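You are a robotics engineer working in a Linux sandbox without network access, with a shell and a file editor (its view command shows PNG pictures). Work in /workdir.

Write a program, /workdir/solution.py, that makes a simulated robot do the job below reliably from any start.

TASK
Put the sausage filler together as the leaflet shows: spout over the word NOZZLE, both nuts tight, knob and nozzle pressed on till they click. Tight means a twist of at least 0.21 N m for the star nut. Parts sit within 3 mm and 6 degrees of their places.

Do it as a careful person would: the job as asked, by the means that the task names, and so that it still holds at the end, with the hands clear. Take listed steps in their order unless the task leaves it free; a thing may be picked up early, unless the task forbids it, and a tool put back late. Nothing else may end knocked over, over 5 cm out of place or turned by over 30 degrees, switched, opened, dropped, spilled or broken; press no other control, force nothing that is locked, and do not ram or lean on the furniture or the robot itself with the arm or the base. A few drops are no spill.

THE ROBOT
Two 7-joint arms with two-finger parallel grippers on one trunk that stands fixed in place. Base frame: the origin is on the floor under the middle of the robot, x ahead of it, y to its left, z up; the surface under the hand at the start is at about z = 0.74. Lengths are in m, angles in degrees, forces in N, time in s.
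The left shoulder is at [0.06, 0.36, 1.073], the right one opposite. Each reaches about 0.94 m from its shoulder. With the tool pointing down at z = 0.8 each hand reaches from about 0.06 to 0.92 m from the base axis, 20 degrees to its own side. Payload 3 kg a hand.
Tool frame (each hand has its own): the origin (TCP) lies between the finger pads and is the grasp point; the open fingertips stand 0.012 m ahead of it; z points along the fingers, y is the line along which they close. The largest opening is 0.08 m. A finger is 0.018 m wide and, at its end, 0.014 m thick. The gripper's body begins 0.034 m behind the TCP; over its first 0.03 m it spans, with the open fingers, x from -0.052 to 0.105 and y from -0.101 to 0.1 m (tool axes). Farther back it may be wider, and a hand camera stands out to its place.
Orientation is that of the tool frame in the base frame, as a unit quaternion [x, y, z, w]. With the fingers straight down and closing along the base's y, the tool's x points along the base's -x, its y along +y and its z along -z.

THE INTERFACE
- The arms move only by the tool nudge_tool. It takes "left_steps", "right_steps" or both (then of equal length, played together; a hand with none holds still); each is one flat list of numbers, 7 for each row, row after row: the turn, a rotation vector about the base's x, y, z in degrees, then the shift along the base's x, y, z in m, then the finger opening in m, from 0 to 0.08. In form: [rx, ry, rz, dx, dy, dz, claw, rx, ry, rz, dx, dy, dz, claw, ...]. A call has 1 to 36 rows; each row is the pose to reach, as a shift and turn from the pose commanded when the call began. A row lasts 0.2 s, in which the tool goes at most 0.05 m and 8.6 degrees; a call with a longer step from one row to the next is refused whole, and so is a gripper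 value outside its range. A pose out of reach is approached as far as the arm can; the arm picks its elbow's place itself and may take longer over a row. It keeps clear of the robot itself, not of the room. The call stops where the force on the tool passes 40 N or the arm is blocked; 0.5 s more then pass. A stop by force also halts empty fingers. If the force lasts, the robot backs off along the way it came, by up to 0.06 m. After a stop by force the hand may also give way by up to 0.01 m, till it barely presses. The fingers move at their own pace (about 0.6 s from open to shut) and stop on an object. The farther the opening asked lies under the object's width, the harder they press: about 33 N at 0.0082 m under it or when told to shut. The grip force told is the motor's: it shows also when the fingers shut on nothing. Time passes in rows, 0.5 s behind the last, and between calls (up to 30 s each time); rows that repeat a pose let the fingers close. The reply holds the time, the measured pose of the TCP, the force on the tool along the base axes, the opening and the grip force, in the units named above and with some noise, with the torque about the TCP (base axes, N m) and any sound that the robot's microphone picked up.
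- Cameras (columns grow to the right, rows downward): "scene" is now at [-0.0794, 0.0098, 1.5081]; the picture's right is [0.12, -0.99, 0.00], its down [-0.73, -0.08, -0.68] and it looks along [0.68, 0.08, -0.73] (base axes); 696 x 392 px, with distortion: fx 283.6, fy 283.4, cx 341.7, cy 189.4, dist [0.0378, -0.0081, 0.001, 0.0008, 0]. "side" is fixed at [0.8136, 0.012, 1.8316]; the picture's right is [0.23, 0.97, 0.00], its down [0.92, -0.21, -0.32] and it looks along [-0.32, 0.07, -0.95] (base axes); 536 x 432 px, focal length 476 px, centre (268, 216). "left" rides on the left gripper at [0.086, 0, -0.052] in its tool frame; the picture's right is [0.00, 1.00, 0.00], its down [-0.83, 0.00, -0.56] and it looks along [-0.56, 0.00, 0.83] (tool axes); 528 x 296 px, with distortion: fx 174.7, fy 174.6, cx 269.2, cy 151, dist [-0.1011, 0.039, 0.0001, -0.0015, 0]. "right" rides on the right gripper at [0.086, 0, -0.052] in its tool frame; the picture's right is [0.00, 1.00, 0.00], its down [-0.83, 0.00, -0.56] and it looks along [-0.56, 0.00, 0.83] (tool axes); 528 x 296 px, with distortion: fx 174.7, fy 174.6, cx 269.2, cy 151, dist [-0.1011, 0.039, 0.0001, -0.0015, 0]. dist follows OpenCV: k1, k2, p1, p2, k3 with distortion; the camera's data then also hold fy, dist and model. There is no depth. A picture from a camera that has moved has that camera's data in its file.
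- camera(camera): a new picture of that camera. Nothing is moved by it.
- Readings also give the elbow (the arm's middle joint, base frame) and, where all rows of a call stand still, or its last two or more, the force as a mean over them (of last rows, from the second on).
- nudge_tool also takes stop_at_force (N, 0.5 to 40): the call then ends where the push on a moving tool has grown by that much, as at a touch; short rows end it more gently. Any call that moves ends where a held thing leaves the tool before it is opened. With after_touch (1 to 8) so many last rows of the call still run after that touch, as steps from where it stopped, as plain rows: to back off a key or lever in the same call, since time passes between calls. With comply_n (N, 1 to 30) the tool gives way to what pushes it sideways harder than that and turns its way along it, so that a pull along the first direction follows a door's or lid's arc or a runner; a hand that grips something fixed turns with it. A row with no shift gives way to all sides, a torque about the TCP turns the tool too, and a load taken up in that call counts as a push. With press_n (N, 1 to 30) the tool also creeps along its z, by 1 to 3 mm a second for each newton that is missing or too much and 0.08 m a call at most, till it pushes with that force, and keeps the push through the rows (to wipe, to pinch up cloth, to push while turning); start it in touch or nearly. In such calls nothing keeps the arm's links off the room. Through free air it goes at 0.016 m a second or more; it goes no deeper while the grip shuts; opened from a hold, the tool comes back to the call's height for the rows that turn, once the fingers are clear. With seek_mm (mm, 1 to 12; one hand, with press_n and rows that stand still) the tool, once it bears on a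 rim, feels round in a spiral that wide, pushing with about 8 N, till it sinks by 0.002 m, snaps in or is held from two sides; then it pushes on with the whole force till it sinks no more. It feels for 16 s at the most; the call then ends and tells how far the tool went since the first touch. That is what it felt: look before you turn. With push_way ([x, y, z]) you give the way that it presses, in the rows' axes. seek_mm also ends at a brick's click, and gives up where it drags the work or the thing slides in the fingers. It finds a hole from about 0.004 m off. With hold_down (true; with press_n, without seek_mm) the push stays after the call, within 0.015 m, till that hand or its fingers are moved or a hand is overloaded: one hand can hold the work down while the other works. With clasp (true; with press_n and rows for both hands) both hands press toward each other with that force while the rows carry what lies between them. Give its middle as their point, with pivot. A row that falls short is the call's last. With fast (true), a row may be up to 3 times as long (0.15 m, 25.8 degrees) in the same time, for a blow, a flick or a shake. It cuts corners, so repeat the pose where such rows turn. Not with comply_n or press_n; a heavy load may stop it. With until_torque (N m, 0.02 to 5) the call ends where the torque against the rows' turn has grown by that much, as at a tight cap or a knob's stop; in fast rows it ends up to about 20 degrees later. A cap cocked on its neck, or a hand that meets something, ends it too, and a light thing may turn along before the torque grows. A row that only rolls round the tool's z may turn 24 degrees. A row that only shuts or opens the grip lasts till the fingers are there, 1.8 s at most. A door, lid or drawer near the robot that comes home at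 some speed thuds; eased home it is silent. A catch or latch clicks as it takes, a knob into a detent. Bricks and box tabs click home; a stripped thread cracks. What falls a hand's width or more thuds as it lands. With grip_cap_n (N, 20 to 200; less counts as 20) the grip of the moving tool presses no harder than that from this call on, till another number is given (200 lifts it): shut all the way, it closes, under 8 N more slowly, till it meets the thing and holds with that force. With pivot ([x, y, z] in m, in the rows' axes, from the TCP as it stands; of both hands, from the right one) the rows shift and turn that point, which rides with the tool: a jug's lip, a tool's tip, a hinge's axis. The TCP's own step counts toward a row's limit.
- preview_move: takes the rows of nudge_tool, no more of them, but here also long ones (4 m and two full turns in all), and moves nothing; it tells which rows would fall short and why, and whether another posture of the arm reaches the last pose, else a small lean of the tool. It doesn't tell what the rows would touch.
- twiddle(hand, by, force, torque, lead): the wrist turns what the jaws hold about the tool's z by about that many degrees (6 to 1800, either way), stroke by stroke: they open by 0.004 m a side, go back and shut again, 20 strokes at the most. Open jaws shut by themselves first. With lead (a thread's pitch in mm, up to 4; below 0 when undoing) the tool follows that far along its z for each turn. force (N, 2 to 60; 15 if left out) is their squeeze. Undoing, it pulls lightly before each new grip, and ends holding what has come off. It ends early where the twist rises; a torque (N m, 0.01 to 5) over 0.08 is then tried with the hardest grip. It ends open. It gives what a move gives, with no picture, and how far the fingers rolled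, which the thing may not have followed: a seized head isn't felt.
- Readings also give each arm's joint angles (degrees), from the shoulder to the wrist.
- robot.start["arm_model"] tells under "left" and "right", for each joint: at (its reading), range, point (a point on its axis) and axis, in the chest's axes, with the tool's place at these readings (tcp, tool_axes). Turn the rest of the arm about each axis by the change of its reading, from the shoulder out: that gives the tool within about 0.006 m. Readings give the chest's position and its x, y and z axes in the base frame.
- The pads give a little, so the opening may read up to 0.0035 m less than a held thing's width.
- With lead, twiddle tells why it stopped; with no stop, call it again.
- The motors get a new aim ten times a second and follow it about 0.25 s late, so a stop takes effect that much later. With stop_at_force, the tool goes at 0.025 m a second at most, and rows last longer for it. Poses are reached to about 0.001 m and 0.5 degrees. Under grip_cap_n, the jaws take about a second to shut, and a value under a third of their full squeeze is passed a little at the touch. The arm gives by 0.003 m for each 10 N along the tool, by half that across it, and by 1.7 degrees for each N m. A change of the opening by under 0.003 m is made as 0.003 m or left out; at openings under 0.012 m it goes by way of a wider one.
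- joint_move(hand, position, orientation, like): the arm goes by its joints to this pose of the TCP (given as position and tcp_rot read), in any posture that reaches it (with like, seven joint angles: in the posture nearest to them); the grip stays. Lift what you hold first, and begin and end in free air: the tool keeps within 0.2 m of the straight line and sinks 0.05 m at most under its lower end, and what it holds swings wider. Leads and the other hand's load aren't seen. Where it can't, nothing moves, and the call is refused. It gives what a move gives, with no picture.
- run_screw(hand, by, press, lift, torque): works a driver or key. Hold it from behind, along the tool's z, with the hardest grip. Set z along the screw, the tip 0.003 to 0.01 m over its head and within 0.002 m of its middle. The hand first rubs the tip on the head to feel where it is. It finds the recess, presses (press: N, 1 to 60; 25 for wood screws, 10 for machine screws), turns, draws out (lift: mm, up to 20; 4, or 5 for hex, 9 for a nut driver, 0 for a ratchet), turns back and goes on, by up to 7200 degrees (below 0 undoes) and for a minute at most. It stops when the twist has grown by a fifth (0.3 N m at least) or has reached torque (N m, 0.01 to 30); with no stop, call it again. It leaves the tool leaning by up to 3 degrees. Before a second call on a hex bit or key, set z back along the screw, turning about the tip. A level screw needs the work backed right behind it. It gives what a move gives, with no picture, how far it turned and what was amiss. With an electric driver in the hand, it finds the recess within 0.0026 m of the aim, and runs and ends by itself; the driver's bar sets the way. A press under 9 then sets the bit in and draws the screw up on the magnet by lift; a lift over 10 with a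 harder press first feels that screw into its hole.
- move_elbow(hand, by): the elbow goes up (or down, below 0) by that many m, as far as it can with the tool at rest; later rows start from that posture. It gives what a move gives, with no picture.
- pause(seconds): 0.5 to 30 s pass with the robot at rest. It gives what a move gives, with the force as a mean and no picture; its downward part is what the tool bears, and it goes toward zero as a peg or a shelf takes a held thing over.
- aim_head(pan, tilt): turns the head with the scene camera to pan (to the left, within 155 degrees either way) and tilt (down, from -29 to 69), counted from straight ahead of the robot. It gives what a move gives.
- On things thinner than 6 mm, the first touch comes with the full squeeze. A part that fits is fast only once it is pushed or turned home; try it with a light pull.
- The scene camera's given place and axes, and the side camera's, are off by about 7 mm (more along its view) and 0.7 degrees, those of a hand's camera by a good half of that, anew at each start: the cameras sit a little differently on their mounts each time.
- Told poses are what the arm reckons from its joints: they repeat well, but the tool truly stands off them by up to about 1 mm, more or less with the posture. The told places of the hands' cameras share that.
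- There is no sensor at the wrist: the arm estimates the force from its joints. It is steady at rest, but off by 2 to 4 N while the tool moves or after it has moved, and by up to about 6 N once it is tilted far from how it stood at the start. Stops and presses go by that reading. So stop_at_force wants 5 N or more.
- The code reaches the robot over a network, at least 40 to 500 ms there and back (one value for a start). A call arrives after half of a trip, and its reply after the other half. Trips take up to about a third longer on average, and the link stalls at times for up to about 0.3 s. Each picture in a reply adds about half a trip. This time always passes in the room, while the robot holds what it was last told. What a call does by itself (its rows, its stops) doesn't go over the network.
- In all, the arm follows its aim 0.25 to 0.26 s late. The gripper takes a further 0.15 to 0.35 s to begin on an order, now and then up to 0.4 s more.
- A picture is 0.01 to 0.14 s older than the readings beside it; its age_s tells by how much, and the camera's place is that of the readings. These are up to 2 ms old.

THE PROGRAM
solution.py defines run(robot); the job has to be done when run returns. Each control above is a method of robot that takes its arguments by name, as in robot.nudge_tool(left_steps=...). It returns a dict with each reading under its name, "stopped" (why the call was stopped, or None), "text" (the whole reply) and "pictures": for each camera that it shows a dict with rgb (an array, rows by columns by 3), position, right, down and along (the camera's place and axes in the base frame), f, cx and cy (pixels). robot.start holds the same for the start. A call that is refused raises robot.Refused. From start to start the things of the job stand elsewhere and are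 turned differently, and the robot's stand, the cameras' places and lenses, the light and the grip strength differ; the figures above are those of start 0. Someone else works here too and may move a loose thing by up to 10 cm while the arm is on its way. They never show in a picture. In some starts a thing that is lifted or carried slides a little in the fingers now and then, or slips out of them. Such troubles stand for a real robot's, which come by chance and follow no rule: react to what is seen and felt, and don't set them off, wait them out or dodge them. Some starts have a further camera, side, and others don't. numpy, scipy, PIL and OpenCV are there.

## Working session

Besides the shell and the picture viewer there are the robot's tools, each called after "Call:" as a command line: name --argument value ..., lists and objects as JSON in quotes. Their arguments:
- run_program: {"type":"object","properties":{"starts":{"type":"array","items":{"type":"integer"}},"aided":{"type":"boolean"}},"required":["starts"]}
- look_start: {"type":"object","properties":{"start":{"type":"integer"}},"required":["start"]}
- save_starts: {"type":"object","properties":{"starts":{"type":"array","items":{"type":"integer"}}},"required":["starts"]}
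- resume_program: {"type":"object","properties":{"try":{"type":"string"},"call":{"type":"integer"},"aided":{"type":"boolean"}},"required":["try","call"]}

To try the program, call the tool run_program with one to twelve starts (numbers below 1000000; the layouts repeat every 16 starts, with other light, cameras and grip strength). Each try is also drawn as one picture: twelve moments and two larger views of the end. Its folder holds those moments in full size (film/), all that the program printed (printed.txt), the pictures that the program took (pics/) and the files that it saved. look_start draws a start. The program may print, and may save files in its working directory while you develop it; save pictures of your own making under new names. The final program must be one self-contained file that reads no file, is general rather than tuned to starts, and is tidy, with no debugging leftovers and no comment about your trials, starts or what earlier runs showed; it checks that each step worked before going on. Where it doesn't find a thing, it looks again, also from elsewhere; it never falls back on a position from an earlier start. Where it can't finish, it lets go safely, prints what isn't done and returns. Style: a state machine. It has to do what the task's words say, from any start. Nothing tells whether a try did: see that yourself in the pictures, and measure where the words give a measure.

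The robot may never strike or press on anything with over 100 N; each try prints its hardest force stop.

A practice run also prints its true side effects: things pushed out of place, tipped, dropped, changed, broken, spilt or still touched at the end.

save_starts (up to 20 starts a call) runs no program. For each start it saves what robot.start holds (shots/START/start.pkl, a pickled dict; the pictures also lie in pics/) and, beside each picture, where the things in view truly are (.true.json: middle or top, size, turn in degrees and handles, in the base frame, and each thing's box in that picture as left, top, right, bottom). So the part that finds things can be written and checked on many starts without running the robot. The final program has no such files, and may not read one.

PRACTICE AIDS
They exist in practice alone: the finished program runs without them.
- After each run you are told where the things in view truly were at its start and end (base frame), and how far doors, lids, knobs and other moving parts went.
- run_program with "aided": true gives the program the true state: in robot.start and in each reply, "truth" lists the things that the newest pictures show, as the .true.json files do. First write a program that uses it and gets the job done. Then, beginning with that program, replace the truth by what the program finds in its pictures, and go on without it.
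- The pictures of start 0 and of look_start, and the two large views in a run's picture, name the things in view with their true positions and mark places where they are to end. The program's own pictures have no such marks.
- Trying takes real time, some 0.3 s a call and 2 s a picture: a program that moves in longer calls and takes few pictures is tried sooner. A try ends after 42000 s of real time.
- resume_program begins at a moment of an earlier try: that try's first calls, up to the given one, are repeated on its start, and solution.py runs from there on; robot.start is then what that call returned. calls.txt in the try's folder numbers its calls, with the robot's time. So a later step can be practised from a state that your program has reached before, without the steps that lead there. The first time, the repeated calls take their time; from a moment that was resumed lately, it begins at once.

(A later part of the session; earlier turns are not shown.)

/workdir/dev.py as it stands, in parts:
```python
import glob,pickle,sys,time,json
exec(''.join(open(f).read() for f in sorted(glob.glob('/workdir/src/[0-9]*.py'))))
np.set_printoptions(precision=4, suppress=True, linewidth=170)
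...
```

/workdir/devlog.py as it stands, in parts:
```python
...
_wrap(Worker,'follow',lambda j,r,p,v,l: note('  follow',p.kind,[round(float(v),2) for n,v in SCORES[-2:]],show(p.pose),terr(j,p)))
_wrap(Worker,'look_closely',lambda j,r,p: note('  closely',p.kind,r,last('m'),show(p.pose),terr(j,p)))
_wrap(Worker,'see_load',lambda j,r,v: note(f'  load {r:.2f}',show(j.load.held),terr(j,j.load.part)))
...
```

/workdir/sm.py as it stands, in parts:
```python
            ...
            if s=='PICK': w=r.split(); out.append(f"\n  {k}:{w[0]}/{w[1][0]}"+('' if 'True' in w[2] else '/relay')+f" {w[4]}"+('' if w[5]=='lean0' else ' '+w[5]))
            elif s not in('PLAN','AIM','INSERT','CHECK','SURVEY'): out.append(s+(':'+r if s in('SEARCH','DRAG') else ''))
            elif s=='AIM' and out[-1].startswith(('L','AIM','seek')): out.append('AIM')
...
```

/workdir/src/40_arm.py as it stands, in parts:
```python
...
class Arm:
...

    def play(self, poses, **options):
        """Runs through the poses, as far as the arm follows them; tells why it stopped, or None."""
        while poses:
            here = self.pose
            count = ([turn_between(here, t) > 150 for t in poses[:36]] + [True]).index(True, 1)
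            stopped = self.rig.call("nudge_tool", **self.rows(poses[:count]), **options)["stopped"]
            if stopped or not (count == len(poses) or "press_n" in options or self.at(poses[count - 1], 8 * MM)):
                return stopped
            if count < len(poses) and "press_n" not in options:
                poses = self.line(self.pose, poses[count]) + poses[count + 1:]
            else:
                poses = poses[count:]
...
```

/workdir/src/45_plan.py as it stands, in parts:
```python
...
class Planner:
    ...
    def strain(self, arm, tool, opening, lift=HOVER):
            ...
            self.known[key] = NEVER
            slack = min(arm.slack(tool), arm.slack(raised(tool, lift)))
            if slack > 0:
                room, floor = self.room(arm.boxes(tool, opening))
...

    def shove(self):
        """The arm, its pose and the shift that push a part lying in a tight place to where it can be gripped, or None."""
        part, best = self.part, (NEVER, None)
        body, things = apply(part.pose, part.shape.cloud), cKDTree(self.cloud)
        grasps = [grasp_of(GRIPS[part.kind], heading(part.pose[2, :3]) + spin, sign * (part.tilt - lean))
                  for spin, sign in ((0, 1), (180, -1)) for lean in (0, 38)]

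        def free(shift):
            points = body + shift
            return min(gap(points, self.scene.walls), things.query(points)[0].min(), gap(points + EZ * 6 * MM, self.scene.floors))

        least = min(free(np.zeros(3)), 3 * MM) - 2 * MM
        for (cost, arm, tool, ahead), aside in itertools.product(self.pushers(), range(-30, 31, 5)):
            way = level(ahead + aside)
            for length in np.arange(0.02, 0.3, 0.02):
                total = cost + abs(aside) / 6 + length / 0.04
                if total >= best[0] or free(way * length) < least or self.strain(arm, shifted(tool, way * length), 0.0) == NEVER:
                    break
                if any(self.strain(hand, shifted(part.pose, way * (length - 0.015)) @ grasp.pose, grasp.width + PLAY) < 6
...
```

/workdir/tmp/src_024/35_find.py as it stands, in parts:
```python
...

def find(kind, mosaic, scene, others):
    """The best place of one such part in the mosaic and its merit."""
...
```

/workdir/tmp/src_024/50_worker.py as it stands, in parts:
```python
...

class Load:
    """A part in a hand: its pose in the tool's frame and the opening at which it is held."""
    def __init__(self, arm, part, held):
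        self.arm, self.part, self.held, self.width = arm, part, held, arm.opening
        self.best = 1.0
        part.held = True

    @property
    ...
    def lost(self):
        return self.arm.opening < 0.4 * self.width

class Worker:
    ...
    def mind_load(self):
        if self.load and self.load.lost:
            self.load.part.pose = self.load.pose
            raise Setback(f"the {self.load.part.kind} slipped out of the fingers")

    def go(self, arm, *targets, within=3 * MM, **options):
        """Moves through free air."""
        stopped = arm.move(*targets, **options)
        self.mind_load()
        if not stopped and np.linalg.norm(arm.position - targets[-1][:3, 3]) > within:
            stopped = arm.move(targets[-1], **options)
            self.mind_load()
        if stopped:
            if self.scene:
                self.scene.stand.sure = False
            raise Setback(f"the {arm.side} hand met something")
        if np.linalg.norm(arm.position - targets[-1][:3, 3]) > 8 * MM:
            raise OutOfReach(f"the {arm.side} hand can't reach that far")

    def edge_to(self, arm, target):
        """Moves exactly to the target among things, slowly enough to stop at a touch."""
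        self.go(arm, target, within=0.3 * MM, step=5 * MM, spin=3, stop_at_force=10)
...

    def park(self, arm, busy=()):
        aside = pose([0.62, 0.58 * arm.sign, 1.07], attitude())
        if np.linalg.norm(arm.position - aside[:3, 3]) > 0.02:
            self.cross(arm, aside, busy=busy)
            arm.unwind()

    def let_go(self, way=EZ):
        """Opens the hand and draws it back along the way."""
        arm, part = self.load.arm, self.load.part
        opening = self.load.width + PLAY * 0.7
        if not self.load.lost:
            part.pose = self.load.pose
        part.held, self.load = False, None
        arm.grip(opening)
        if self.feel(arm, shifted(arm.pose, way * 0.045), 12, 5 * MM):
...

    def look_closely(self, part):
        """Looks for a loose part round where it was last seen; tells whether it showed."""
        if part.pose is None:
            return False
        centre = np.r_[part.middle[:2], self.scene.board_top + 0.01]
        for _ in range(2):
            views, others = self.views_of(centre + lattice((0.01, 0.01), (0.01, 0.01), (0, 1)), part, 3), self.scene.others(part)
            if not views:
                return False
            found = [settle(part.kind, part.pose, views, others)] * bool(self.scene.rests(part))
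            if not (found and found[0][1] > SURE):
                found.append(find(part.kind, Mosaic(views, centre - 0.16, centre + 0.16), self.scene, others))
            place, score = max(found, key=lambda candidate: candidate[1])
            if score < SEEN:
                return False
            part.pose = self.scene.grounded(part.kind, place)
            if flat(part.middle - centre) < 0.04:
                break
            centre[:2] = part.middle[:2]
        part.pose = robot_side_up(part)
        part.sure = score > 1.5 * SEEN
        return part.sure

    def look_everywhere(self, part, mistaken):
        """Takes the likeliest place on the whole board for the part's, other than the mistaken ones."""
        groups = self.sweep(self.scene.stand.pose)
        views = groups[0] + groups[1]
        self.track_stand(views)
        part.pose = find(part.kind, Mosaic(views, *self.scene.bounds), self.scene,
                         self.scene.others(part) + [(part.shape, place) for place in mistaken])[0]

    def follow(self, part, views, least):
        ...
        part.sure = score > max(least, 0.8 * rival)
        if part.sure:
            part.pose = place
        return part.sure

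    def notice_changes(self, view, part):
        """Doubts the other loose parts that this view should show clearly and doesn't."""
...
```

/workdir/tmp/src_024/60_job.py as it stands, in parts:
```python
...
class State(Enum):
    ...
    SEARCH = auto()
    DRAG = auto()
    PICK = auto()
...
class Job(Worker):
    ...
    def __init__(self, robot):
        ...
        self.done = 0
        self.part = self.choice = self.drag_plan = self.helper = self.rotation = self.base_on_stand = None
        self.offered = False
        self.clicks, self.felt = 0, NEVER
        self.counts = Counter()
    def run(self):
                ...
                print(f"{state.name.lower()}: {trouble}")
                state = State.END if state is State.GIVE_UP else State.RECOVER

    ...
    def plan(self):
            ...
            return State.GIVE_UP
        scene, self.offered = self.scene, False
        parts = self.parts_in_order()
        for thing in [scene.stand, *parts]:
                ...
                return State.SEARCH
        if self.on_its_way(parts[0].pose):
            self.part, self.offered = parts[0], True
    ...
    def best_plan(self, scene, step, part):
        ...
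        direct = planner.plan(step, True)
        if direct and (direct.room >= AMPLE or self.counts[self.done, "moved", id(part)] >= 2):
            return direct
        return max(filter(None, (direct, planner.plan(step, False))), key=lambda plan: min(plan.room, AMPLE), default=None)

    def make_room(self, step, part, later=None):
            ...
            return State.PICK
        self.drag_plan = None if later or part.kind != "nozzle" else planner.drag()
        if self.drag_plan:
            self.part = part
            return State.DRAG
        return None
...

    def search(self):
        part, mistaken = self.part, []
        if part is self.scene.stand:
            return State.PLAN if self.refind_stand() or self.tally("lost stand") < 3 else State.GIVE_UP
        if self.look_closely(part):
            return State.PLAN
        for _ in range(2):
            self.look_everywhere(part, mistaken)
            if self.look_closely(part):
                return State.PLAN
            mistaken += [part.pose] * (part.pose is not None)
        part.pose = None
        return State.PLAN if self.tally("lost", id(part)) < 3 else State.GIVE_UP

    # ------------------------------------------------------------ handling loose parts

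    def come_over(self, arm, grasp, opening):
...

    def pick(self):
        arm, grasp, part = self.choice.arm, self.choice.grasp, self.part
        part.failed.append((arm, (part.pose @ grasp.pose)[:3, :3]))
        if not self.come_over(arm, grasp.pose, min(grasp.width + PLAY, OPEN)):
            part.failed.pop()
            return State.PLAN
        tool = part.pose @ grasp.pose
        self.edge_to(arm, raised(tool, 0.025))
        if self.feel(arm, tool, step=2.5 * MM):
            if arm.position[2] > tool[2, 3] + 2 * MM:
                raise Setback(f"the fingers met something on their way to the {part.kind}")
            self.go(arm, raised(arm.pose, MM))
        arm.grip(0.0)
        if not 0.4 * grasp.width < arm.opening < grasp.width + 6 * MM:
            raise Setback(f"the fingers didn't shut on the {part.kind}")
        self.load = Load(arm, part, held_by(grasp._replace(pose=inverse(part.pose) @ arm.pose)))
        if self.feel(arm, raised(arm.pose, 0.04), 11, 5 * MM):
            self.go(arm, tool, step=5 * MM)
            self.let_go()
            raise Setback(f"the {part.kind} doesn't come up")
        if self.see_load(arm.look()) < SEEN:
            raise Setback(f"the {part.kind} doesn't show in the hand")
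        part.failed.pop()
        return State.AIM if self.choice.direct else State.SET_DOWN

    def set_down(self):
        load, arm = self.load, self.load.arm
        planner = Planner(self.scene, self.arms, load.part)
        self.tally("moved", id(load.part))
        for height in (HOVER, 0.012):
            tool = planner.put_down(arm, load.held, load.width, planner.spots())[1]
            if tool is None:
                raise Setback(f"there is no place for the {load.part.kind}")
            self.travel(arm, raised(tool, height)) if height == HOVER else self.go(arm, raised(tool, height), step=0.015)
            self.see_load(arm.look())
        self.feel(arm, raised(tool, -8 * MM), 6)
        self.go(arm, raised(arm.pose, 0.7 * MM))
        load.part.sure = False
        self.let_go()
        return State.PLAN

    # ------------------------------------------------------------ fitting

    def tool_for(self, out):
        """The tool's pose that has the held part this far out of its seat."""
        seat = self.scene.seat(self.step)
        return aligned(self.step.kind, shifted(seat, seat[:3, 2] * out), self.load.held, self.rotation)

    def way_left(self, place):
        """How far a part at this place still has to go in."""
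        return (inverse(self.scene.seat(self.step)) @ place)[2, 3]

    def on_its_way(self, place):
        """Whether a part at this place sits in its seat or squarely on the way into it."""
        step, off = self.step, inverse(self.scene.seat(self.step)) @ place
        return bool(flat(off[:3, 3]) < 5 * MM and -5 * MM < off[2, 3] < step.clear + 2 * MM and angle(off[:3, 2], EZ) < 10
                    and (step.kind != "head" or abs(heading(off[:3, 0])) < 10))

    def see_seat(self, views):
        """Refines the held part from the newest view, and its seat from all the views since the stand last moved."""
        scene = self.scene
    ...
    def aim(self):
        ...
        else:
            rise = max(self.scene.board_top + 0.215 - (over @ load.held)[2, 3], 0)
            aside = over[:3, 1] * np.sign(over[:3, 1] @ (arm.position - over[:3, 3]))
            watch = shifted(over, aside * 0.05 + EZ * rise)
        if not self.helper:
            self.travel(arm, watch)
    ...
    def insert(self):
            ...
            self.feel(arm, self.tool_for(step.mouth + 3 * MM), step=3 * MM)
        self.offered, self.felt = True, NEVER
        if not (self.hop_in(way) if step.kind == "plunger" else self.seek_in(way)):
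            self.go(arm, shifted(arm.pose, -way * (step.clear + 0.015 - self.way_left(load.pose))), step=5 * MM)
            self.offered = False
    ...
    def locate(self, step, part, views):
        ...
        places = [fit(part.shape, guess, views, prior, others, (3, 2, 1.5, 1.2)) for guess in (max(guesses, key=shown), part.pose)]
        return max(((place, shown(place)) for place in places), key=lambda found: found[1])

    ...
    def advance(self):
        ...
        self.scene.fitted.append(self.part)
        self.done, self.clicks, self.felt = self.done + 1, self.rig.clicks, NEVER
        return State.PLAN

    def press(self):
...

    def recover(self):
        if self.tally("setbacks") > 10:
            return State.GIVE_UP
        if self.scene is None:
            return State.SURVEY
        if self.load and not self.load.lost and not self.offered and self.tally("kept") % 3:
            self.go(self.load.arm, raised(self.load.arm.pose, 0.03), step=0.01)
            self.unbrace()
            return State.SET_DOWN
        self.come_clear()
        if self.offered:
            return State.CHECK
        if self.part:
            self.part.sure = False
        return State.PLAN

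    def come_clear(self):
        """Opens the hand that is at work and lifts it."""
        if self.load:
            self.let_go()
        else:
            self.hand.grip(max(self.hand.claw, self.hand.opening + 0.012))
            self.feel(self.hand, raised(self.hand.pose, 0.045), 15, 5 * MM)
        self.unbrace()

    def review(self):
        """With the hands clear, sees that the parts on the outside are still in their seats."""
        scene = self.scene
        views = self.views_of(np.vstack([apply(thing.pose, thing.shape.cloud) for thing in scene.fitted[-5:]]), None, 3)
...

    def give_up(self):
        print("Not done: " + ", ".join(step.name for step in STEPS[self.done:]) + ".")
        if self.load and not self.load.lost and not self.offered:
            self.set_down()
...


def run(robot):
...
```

```bash
cd /workdir && export OMP_NUM_THREADS=1 && cat > tmp/e2.py <<'P'
import sys; sys.path.insert(0,'/workdir')
from ed import *
redef('40','play','''
    def play(self, poses, **options):
        """Runs through the poses, as far as the arm follows them; tells why it stopped, or None."""
        while True:
            here = self.pose
            count = ([turn_between(here, t) > 150 for t in poses[:36]] + [True]).index(True, 1)
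            stopped = self.rig.call("nudge_tool", **self.rows(poses[:count]), **options)["stopped"]
            if stopped or count == len(poses) or not self.at(poses[count - 1], 8 * MM):
                return stopped
            poses = self.line(self.pose, poses[count]) + poses[count + 1:]
''')
sub('45','''            slack = min(arm.slack(tool), arm.slack(raised(tool, lift)))
''','''            slack = min(arm.slack(tool), arm.slack(raised(tool, lift)),
                        arm.slack(raised(tool, self.scene.rods_cleared + 0.02 - tool[2, 3])) + 5 * MM)
''')
# ---- finding
sub('35','''def find(kind, mosaic, scene, others):''','''def relief(scene, part, corner, cells, cell):
    """A height map of what a falling part may come to rest on, from this corner."""
    heights = np.full((cells, cells), scene.table_top, np.float32)
    for thing in scene.fixtures[1:] + scene.fitted + scene.loose:
        if thing is not part and thing.pose is not None:
            skin = thing.shape.skin[:, :3]
            points = apply(thing.pose, skin[skin[:, 2] < 0.02] if thing.kind in ("stand", "plunger") else skin)
            index = np.round((points[:, :2] - corner) / cell).astype(int)
            inside = np.all((index >= 0) & (index < cells), 1)
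            np.maximum.at(heights, tuple(index[inside].T), points[inside, 2])
    return cv2.morphologyEx(heights, cv2.MORPH_CLOSE, np.ones((3, 3)))


def perched(part, near, views, scene):
    """The likeliest places of a part that has fallen onto other things about this point."""
    kind, shape, cell, reach = part.kind, part.shape, 2 * MM, 36
    margin = int(shape.radius / cell) + 2
    heights = relief(scene, part, near[:2] - (reach + margin) * cell, 2 * (reach + margin) + 1, cell)
    tilts = {max(rest + lean, 0) for rest in LOOKS[kind].rests for lean in (-20, 0, 10, 20, 30) if rest + lean <= 180}
    spins = range(0, 180, 15) if kind == "bar" else range(0, 360, 45) if kind == "head" else [0]
    ranked = []
    for tilt, spin in itertools.product(tilts, spins):
        for yaw in np.linspace(0, 360, math.ceil(math.sin(math.radians(tilt)) * shape.radius / 0.0015 + 0.1), endpoint=False):
            place = spun(resting(kind, tilt, yaw, (*near[:2], 0)), spin)
            place = shifted(place, (near - apply(place, shape.middle)) * (1, 1, 0))
            body = apply(place, shape.cloud[::len(shape.cloud) // 150 + 1])
            corners = np.round((body[:, :2] - near[:2]) / cell).astype(int) + margin
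            drop = np.max([heights[i:i + 2 * reach + 1, k:k + 2 * reach + 1] - z for (i, k), z in zip(corners, body[:, 2])], 0)
            shifts = np.c_[lattice((reach * cell, cell), (reach * cell, cell)), drop.ravel()]
            shifts = shifts[shifts[:, 2] > scene.board_top + 3 * MM]
            if len(shifts):
                ranked.append(best_shift(kind, place, shifts, views))
    return [place for _, place in sorted(ranked, key=lambda found: -found[0])[:8]]


def best_shift(kind, place, shifts, views):
    """The score and the place of the shift at which the part's colour and outline show best."""
    shape = SHAPES[kind]
    skin = apply(place, shape.painted[::len(shape.painted) // 12 + 1, :3])
    colour = np.mean([likeness(kind, view.tones(skin + shifts[:, None])).mean(1) for view in views], 0)
    likely = np.argsort(-colour)[:500]
    middle = np.median(shifts[likely], 0)
    outlines = [(view, outline_in(view, shape, shifted(place, middle), (), 50)) for view in views]
    votes = sum(edge_votes(view, points, normal, shifts[likely] - middle) for view, (points, _, normal, _) in outlines if len(points))
    score = votes * np.sqrt(colour[likely]) / (sum(len(outline[0]) for _, outline in outlines) + 5)
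    return score.max(), shifted(place, shifts[likely[score.argmax()]])


def find(kind, mosaic, scene, others):''')

# ---- worker
sub('50','''        self.arm, self.part, self.held, self.width = arm, part, held, arm.opening
        self.best = 1.0
''','''        self.arm, self.part, self.held, self.width = arm, part, held, arm.opening
        self.source, self.slips = arm.pose, arm.rig.slips
        self.best, self.failed_landings = 1.0, 0
''')
sub('50','''        return self.arm.opening < 0.4 * self.width''','''        return self.arm.opening < 0.4 * self.width or self.arm.rig.slips > self.slips''')
sub('50','''            self.load.part.pose = self.load.pose
            raise Setback(f"the {self.load.part.kind} slipped out of the fingers")''','''            part, part.pose = self.load.part, self.load.pose
            part.held, self.load = False, None
            self.scene.drop(part)
            raise Slip(f"the {part.kind} slipped out of the fingers")'''.replace('part, part.pose = self.load.part, self.load.pose','part = self.load.part\n            part.pose = self.load.pose'))
sub('50','''class Load:''','''class Slip(Setback):
    """The hand has lost its part."""


class Load:''')
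redef('50','go','''
    def go(self, arm, *targets, within=3 * MM, **options):
        """Moves through free air."""
        stopped = arm.move(*targets, **options)
        self.mind_load()
        if not stopped and not arm.at(targets[-1], within) and np.linalg.norm(arm.position - targets[-1][:3, 3]) < 0.02:
            stopped = arm.move(targets[-1], **options)
            self.mind_load()
        if stopped:
            if self.scene:
                self.scene.stand.sure = False
                self.scene.struck_at = np.clip(arm.position[2], self.scene.struck_at, self.scene.rods_cleared)
            raise Setback(f"the {arm.side} hand met something")
        if not arm.at(targets[-1], 8 * MM):
            raise OutOfReach(f"the {arm.side} hand can't reach that far")
''')
redef('50','park','''
    def park(self, arm, busy=()):
        aside = pose(PARKED * (1, arm.sign, 1), attitude())
        if not arm.at(aside, 0.02):
            self.cross(arm, aside, busy=busy)
            arm.unwind()
''')
sub('50','''        opening = self.load.width + PLAY * 0.7
        if not self.load.lost:
            part.pose = self.load.pose
        part.held, self.load = False, None
''','''        opening, part.pose = self.load.width + PLAY * 0.7, self.load.pose
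        part.held, self.load = False, None
''')
redef('50','look_closely','''
    def look_closely(self, part):
        """Looks for a loose part round where it was last seen; tells whether it showed."""
        if part.pose is None:
            return False
        scene = self.scene
        centre = np.r_[part.middle[:2], scene.board_top + 0.02 if part.fell else min(part.middle[2], part.pose[2, 3] + 0.01)]
        for _ in range(2):
            spread = 0.06 if part.fell else 0.01
            views = self.views_of(centre + lattice((spread, spread), (spread, spread), (0, 1)), part, 3 + part.fell)
            if not views:
                return False
            others = scene.others(part)
            found = [settle(part.kind, part.pose, views, others)]
            if found[0][1] < SURE:
                found.append(find(part.kind, Mosaic(views, centre - 0.16, centre + 0.16), scene, others))
            if part.fell and max(score for _, score in found) < SURE:
                found += [settle(part.kind, guess, views, others) for guess in perched(part, centre, views[:3], scene)]
            place, score = max(found, key=lambda candidate: candidate[1])
            if score < SEEN:
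                return False
            part.pose = scene.grounded(part.kind, place)
            if flat(part.middle - centre) < 0.04 and not part.fell:
                break
            centre, part.fell = np.r_[part.middle[:2], min(part.middle[2], part.pose[2, 3] + 0.01)], False
        part.pose = robot_side_up(part)
        part.sure = score > 1.5 * SEEN
        return part.sure
''')

# ---- job
sub('60','''    DRAG = auto()''','''    SHOVE = auto()''')
sub('60','''self.drag_plan = self.helper''','''self.shove_plan = self.helper''')
sub('60','''        self.offered = False
        self.clicks''','''        self.offered, self.trouble = False, None
        self.clicks''')
sub('60','''                state = State.END if state is State.GIVE_UP else State.RECOVER''','''                state, self.trouble = State.END if state is State.GIVE_UP else State.RECOVER, trouble''')
sub('60','''        scene, self.offered = self.scene, False
''','''        if self.hand.wound:
            self.park(self.hand)
        scene, self.offered = self.scene, False
''')
sub('60','''        if direct and (direct.room >= AMPLE or self.counts[self.done, "moved", id(part)] >= 2):
            return direct
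        return max(filter(None, (direct, planner.plan(step, False))), key=lambda plan: min(plan.room, AMPLE), default=None)''',
'''        if direct and direct.cost < 20 and (direct.room >= AMPLE or self.counts[self.done, "moved", id(part)] >= 2):
            return direct
        return max(filter(None, (direct, planner.plan(step, False))), default=None,
                   key=lambda plan: (min(plan.room, AMPLE), -plan.cost + 8 * plan.direct))''')
sub('60','''        self.drag_plan = None if later or part.kind != "nozzle" else planner.drag()
        if self.drag_plan:
            self.part = part
            return State.DRAG''','''        self.shove_plan = planner.shove() if part.kind == "nozzle" and not later and self.tally("shoves") <= 6 else None
        if self.shove_plan:
            self.part = part
            return State.SHOVE''')
redef('60','search','''
    def search(self):
        part, scene, mistaken = self.part, self.scene, []
        if part is scene.stand:
            return State.PLAN if self.refind_stand() or self.tally("lost stand") < 3 else State.GIVE_UP
        if self.look_closely(part):
            return State.PLAN
        for _ in range(2):
            self.look_everywhere(part, mistaken)
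            if self.look_closely(part):
                return State.PLAN
            mistaken += [part.pose] * (part.pose is not None)
        part.pose = scene.stand.pose
        scene.drop(part)
        return State.PLAN if self.tally("lost", id(part)) < 3 else State.GIVE_UP
''')
sub('50','''        self.track_stand(views)
        part.pose = find(''','''        self.track_stand(views)
        part.fell = False
        part.pose = find(''')
redef('60','drag','''
    def shove(self):
        """Pushes the lying part along by one end with the shut fingers."""
        arm, tool, shift = self.shove_plan
        part = self.part
        behind = inverse(part.pose) @ tool
        if not self.come_over(arm, behind, 0.0):
            return State.PLAN
        tool, part.sure = part.pose @ behind, False
        if not self.feel(arm, tool, step=2.5 * MM) or arm.position[2] < tool[2, 3] + 3 * MM:
            tool = raised(tool, max(arm.position[2] - tool[2, 3], 0) * 1.5)
            self.feel(arm, shifted(tool, shift), 6, 4 * MM)
            part.pose = shifted(part.pose, (arm.position - tool[:3, 3] - unit(shift) * RUN_UP) * (1, 1, 0))
            self.go(arm, shifted(arm.pose, -unit(shift) * 4 * MM))
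        self.go(arm, raised(arm.pose, HOVER), step=0.015)
        self.counts[self.done, "settled", len(STEPS) - 1] = 0
        return State.PLAN
''')
redef('60','pick','''
    def pick(self):
        arm, grasp, part = self.choice.arm, self.choice.grasp, self.part
        part.failed.append((arm, part.pose @ grasp.pose))
        if not self.come_over(arm, grasp.pose, min(grasp.width + PLAY, OPEN)):
            part.failed.pop()
            return State.PLAN
        tool = part.pose @ grasp.pose
        self.edge_to(arm, raised(tool, 0.025))
        if self.feel(arm, tool, step=2.5 * MM):
            if arm.position[2] > tool[2, 3] + 2 * MM:
                raise Setback(f"the fingers met something on their way to the {part.kind}")
            self.go(arm, raised(arm.pose, MM))
        arm.grip(0.0)
        if arm.opening > grasp.width + 6 * MM:
            arm.grip(0.0)
        if not 0.4 * grasp.width < arm.opening < grasp.width + 6 * MM:
            raise Setback(f"the fingers didn't shut on the {part.kind}")
        self.load = load = Load(arm, part, held_by(grasp._replace(pose=inverse(part.pose) @ arm.pose)))
        stuck = self.feel(arm, raised(arm.pose, 0.04), 11, 5 * MM)
        if stuck or self.see_load(arm.look()) < SEEN:
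            self.land(load.source)
            raise Setback(f"the {part.kind} doesn't come up")
        return State.AIM if self.choice.direct else State.SET_DOWN
''')
redef('60','set_down','''
    def set_down(self):
        """Sets the held part on a free place, else back where it was, else on whatever is under it."""
        load, arm = self.load, self.load.arm
        planner = Planner(self.scene, self.arms, load.part)
        spots = planner.spots()
        self.tally("moved", id(load.part))
        load.landings += 1
        tool = planner.put_down(arm, load.held, load.width, spots)[1] if load.landings == 1 else None
        if tool is not None:
            self.travel(arm, raised(tool, HOVER))
            for last in (False, True):
                self.see_load(arm.look())
                better = planner.put_down(arm, load.held, load.width, spots)[1]
                if better is not None and turn_between(better, tool) < 20 and flat(better[:3, 3] - tool[:3, 3]) < 0.03:
                    tool = better
                if not last:
                    self.go(arm, raised(tool, 0.02), step=0.015)
            load.part.failed = load.part.failed[:-1] if not self.choice.direct else load.part.failed
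        elif load.landings <= 2:
            tool = load.source
            self.travel(arm, raised(tool, 0.03))
        else:
            tool = raised(arm.pose, self.scene.table_top - arm.position[2])
        self.land(tool)
        return State.PLAN

    def land(self, tool):
        """Lowers the held part till it bears on something, about at this pose of the hand, and lets it go."""
        arm, part = self.load.arm, self.load.part
        self.feel(arm, raised(tool, -8 * MM), 6, 2 * MM)
        self.go(arm, raised(arm.pose, 0.7 * MM))
        part.sure = False
        self.let_go()
''')
sub('50','self.best, self.failed_landings = 1.0, 0','self.best, self.landings = 1.0, 0')
redef('60','on_its_way','''
    def on_its_way(self, place):
        """Whether a part at this place sits in its seat or squarely on the way into it."""
        step, off = self.step, inverse(self.scene.seat(self.step)) @ place
        return bool(flat(off[:3, 3]) < (0.015 if step.kind == "plunger" else 6 * MM) and -6 * MM < off[2, 3] < step.clear + 2 * MM
                    and angle(off[:3, 2], EZ) < 10 and (step.kind != "head" or abs(heading(off[:3, 0])) < 12))
''')
sub('60','''            rise = max(self.scene.board_top + 0.215 - (over @ load.held)[2, 3], 0)
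            aside = over[:3, 1] * np.sign(over[:3, 1] @ (arm.position - over[:3, 3]))
            watch = shifted(over, aside * 0.05 + EZ * rise)
''','''            rise = max(self.scene.rods_cleared - (over @ load.held)[2, 3], 0)
            watch = max((shifted(over, over[:3, 1] * aside + EZ * rise) for aside in (0.05, -0.05, 0.0)),
                        key=lambda t: min(arm.slack(t), 0.01) * 20 - flat(t[:3, 3] - arm.position))
''')
sub('60','''        self.offered, self.felt = True, NEVER
''','''        self.offered, self.felt = True, NEVER
        load.part.failed = []
''')
sub('60','''        return max(((place, shown(place)) for place in places), key=lambda found: found[1])''',
'''        in_line, left_there = ((place, shown(place)) for place in places)
        return left_there if left_there[1] > 1.15 * in_line[1] else in_line''')
sub('60','''        self.done, self.clicks, self.felt = self.done + 1, self.rig.clicks, NEVER
''','''        self.done, self.clicks, self.felt = self.done + 1, self.rig.clicks, NEVER
        self.scene.struck_at = self.scene.board_top
''')
sub('60','''        if part.sure:
            part.pose = place
        if not (part.sure and self.on_its_way(place)):''','''        if part.sure:
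            part.pose, part.fell = place, False
        elif not part.fell:
            scene.drop(part)
        if not (part.sure and self.on_its_way(place)):''')
redef('60','recover','''
    def recover(self):
        if self.tally("setbacks") > 12:
            return State.GIVE_UP
        if self.scene is None:
            return State.SURVEY
        if self.load and not self.come_out():
            return State.SET_DOWN
        self.come_clear()
        if self.offered or self.part and self.part.fell and flat(self.part.pose[:3, 3] - self.scene.seat(self.step)[:3, 3]) < 0.04:
            return State.CHECK
        if self.part in self.scene.loose and not isinstance(self.trouble, OutOfReach):
            self.part.sure = False
        return State.PLAN

    def come_out(self):
        """Lets the held part go if it is through its seat's mouth, and tells so; else draws it back into free air."""
        self.mind_load()
        load = self.load
        if self.offered and self.on_its_way(load.pose) and self.way_left(load.pose) < self.step.mouth - 3 * MM:
            self.let_go(-load.arm.pose[:3, 2])
            return True
        way = self.scene.seat(self.step)[:3, 2] if self.offered else EZ
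        self.offered = False
        self.feel(load.arm, shifted(load.arm.pose, way * 0.025), 15, 5 * MM)
        self.unbrace()
        return False
''')
redef('60','come_clear','''
    def come_clear(self):
        """Lifts the empty hand that is at work, opening it first if it is shut on something."""
        arm = self.hand
        if arm.opening > arm.claw + 3 * MM and not isinstance(self.trouble, Slip):
            arm.grip(arm.opening + 0.012)
        if arm.position[2] < self.scene.rods_cleared + 0.06:
            self.feel(arm, raised(arm.pose, 0.045), 15, 5 * MM)
        self.unbrace()
''')
redef('60','give_up','''
    def give_up(self):
        print("Not done: " + ", ".join(step.name for step in STEPS[self.done:]) + ".")
        for _ in range(4 if self.scene else 0):
            try:
                if self.load and not self.come_out():
                    self.set_down()
                self.come_clear()
                for arm in self.arms:
                    self.park(arm)
                break
            except (Setback, self.rig.robot.Refused) as trouble:
                print(f"give_up: {trouble}")
        return State.END
''')
sub('60','State.END if state is State.GIVE_UP else State.RECOVER, trouble','State.RECOVER, trouble')
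P
python3 tmp/e2.py && sed -i "s/in('SEARCH','DRAG')/in('SEARCH','SHOVE')/" sm.py && sed -i 's/arm.claw for/arm.claw for/' devlog.py && ./build.sh && cat > t34.py <<'P'
exec(open('/workdir/dev.py').read())
j=job_at('024_start7',97); L=load('024_start7'); part=[t for t in j.scene.loose if t.kind=='ring'][0]; j.scene.drop(part)
vs=[V(L[i]) for i in (95,96,97)]; t0=time.time()
G=perched(part,np.r_[part.middle[:2],0.77],vs,j.scene); print(time.time()-t0)
for g in G:
    p,s=settle('ring',g,vs,j.scene.others(part)); print(apply(g,part.shape.middle),round(angle(g[:3,2],EZ)),'->',apply(p,part.shape.middle),round(angle(p[:3,2],EZ)),round(s,2))
    if g is G[0]: part.pose=p
part.sure=True
c=j.best_plan(j.scene,j.step,part); print(c and (c.arm.side,c.cost,c.direct,c.room,angle((part.pose@c.grasp.pose)[:3,2],-EZ),(part.pose@c.grasp.pose)[:3,3]))
P
python3 t34.py
```

```text
0.6929583549499512
[0.6391 0.0222 0.8197] 30 -> [0.6387 0.0207 0.8161] 23 0.38
[0.6391 0.0202 0.8171] 20 -> [0.6387 0.0206 0.8159] 21 0.37
[0.6411 0.0162 0.8129] 20 -> [0.6389 0.0201 0.8149] 22 0.37
[0.6391 0.0242 0.8202] 10 -> [0.6388 0.0215 0.8178] 19 0.37
[0.6371 0.0202 0.8184] 10 -> [0.6387 0.0206 0.8159] 21 0.37
[0.6411 0.0202 0.8159] 0 -> [0.6389 0.0205 0.8156] 21 0.38
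[0.6411 0.0222 0.819 ] 20 -> [0.6388 0.0209 0.8167] 21 0.38
[0.6391 0.0162 0.8149] 30 -> [0.6389 0.0203 0.8154] 22 0.37
None
```

```bash
cd /workdir && wc -l src/*.py devlog.py && ls
```

```text
   109 src/00_head.py
   169 src/10_shapes.py
    57 src/15_parts.py
   206 src/20_view.py
   141 src/25_calib.py
   160 src/30_scene.py
   231 src/35_find.py
   194 src/40_arm.py
   304 src/45_plan.py
   321 src/50_worker.py
   640 src/60_job.py
    87 devlog.py
  2619 total
base.py
build.sh
cal0.py
dev.py
devlog.py
ed.py
exp
lg.sh
mont.py
pics
runs
see.py
shots
sm.py
solution.py
src
start0
t1.py
t10.py
t11.py
t12.py
t13.py
t14.py
t15.py
t16.py
t17.py
t18.py
t19.py
t2.py
t20.py
t21.py
t22.py
t23.py
t24.py
t25.py
t26.py
t27.py
t28.py
t3.py
t30.py
t31.py
t32.py
t33.py
t34.py
t3b.py
t4.py
t5.py
t6.py
t7.py
t8.py
t9.py
tmp
up.py
```

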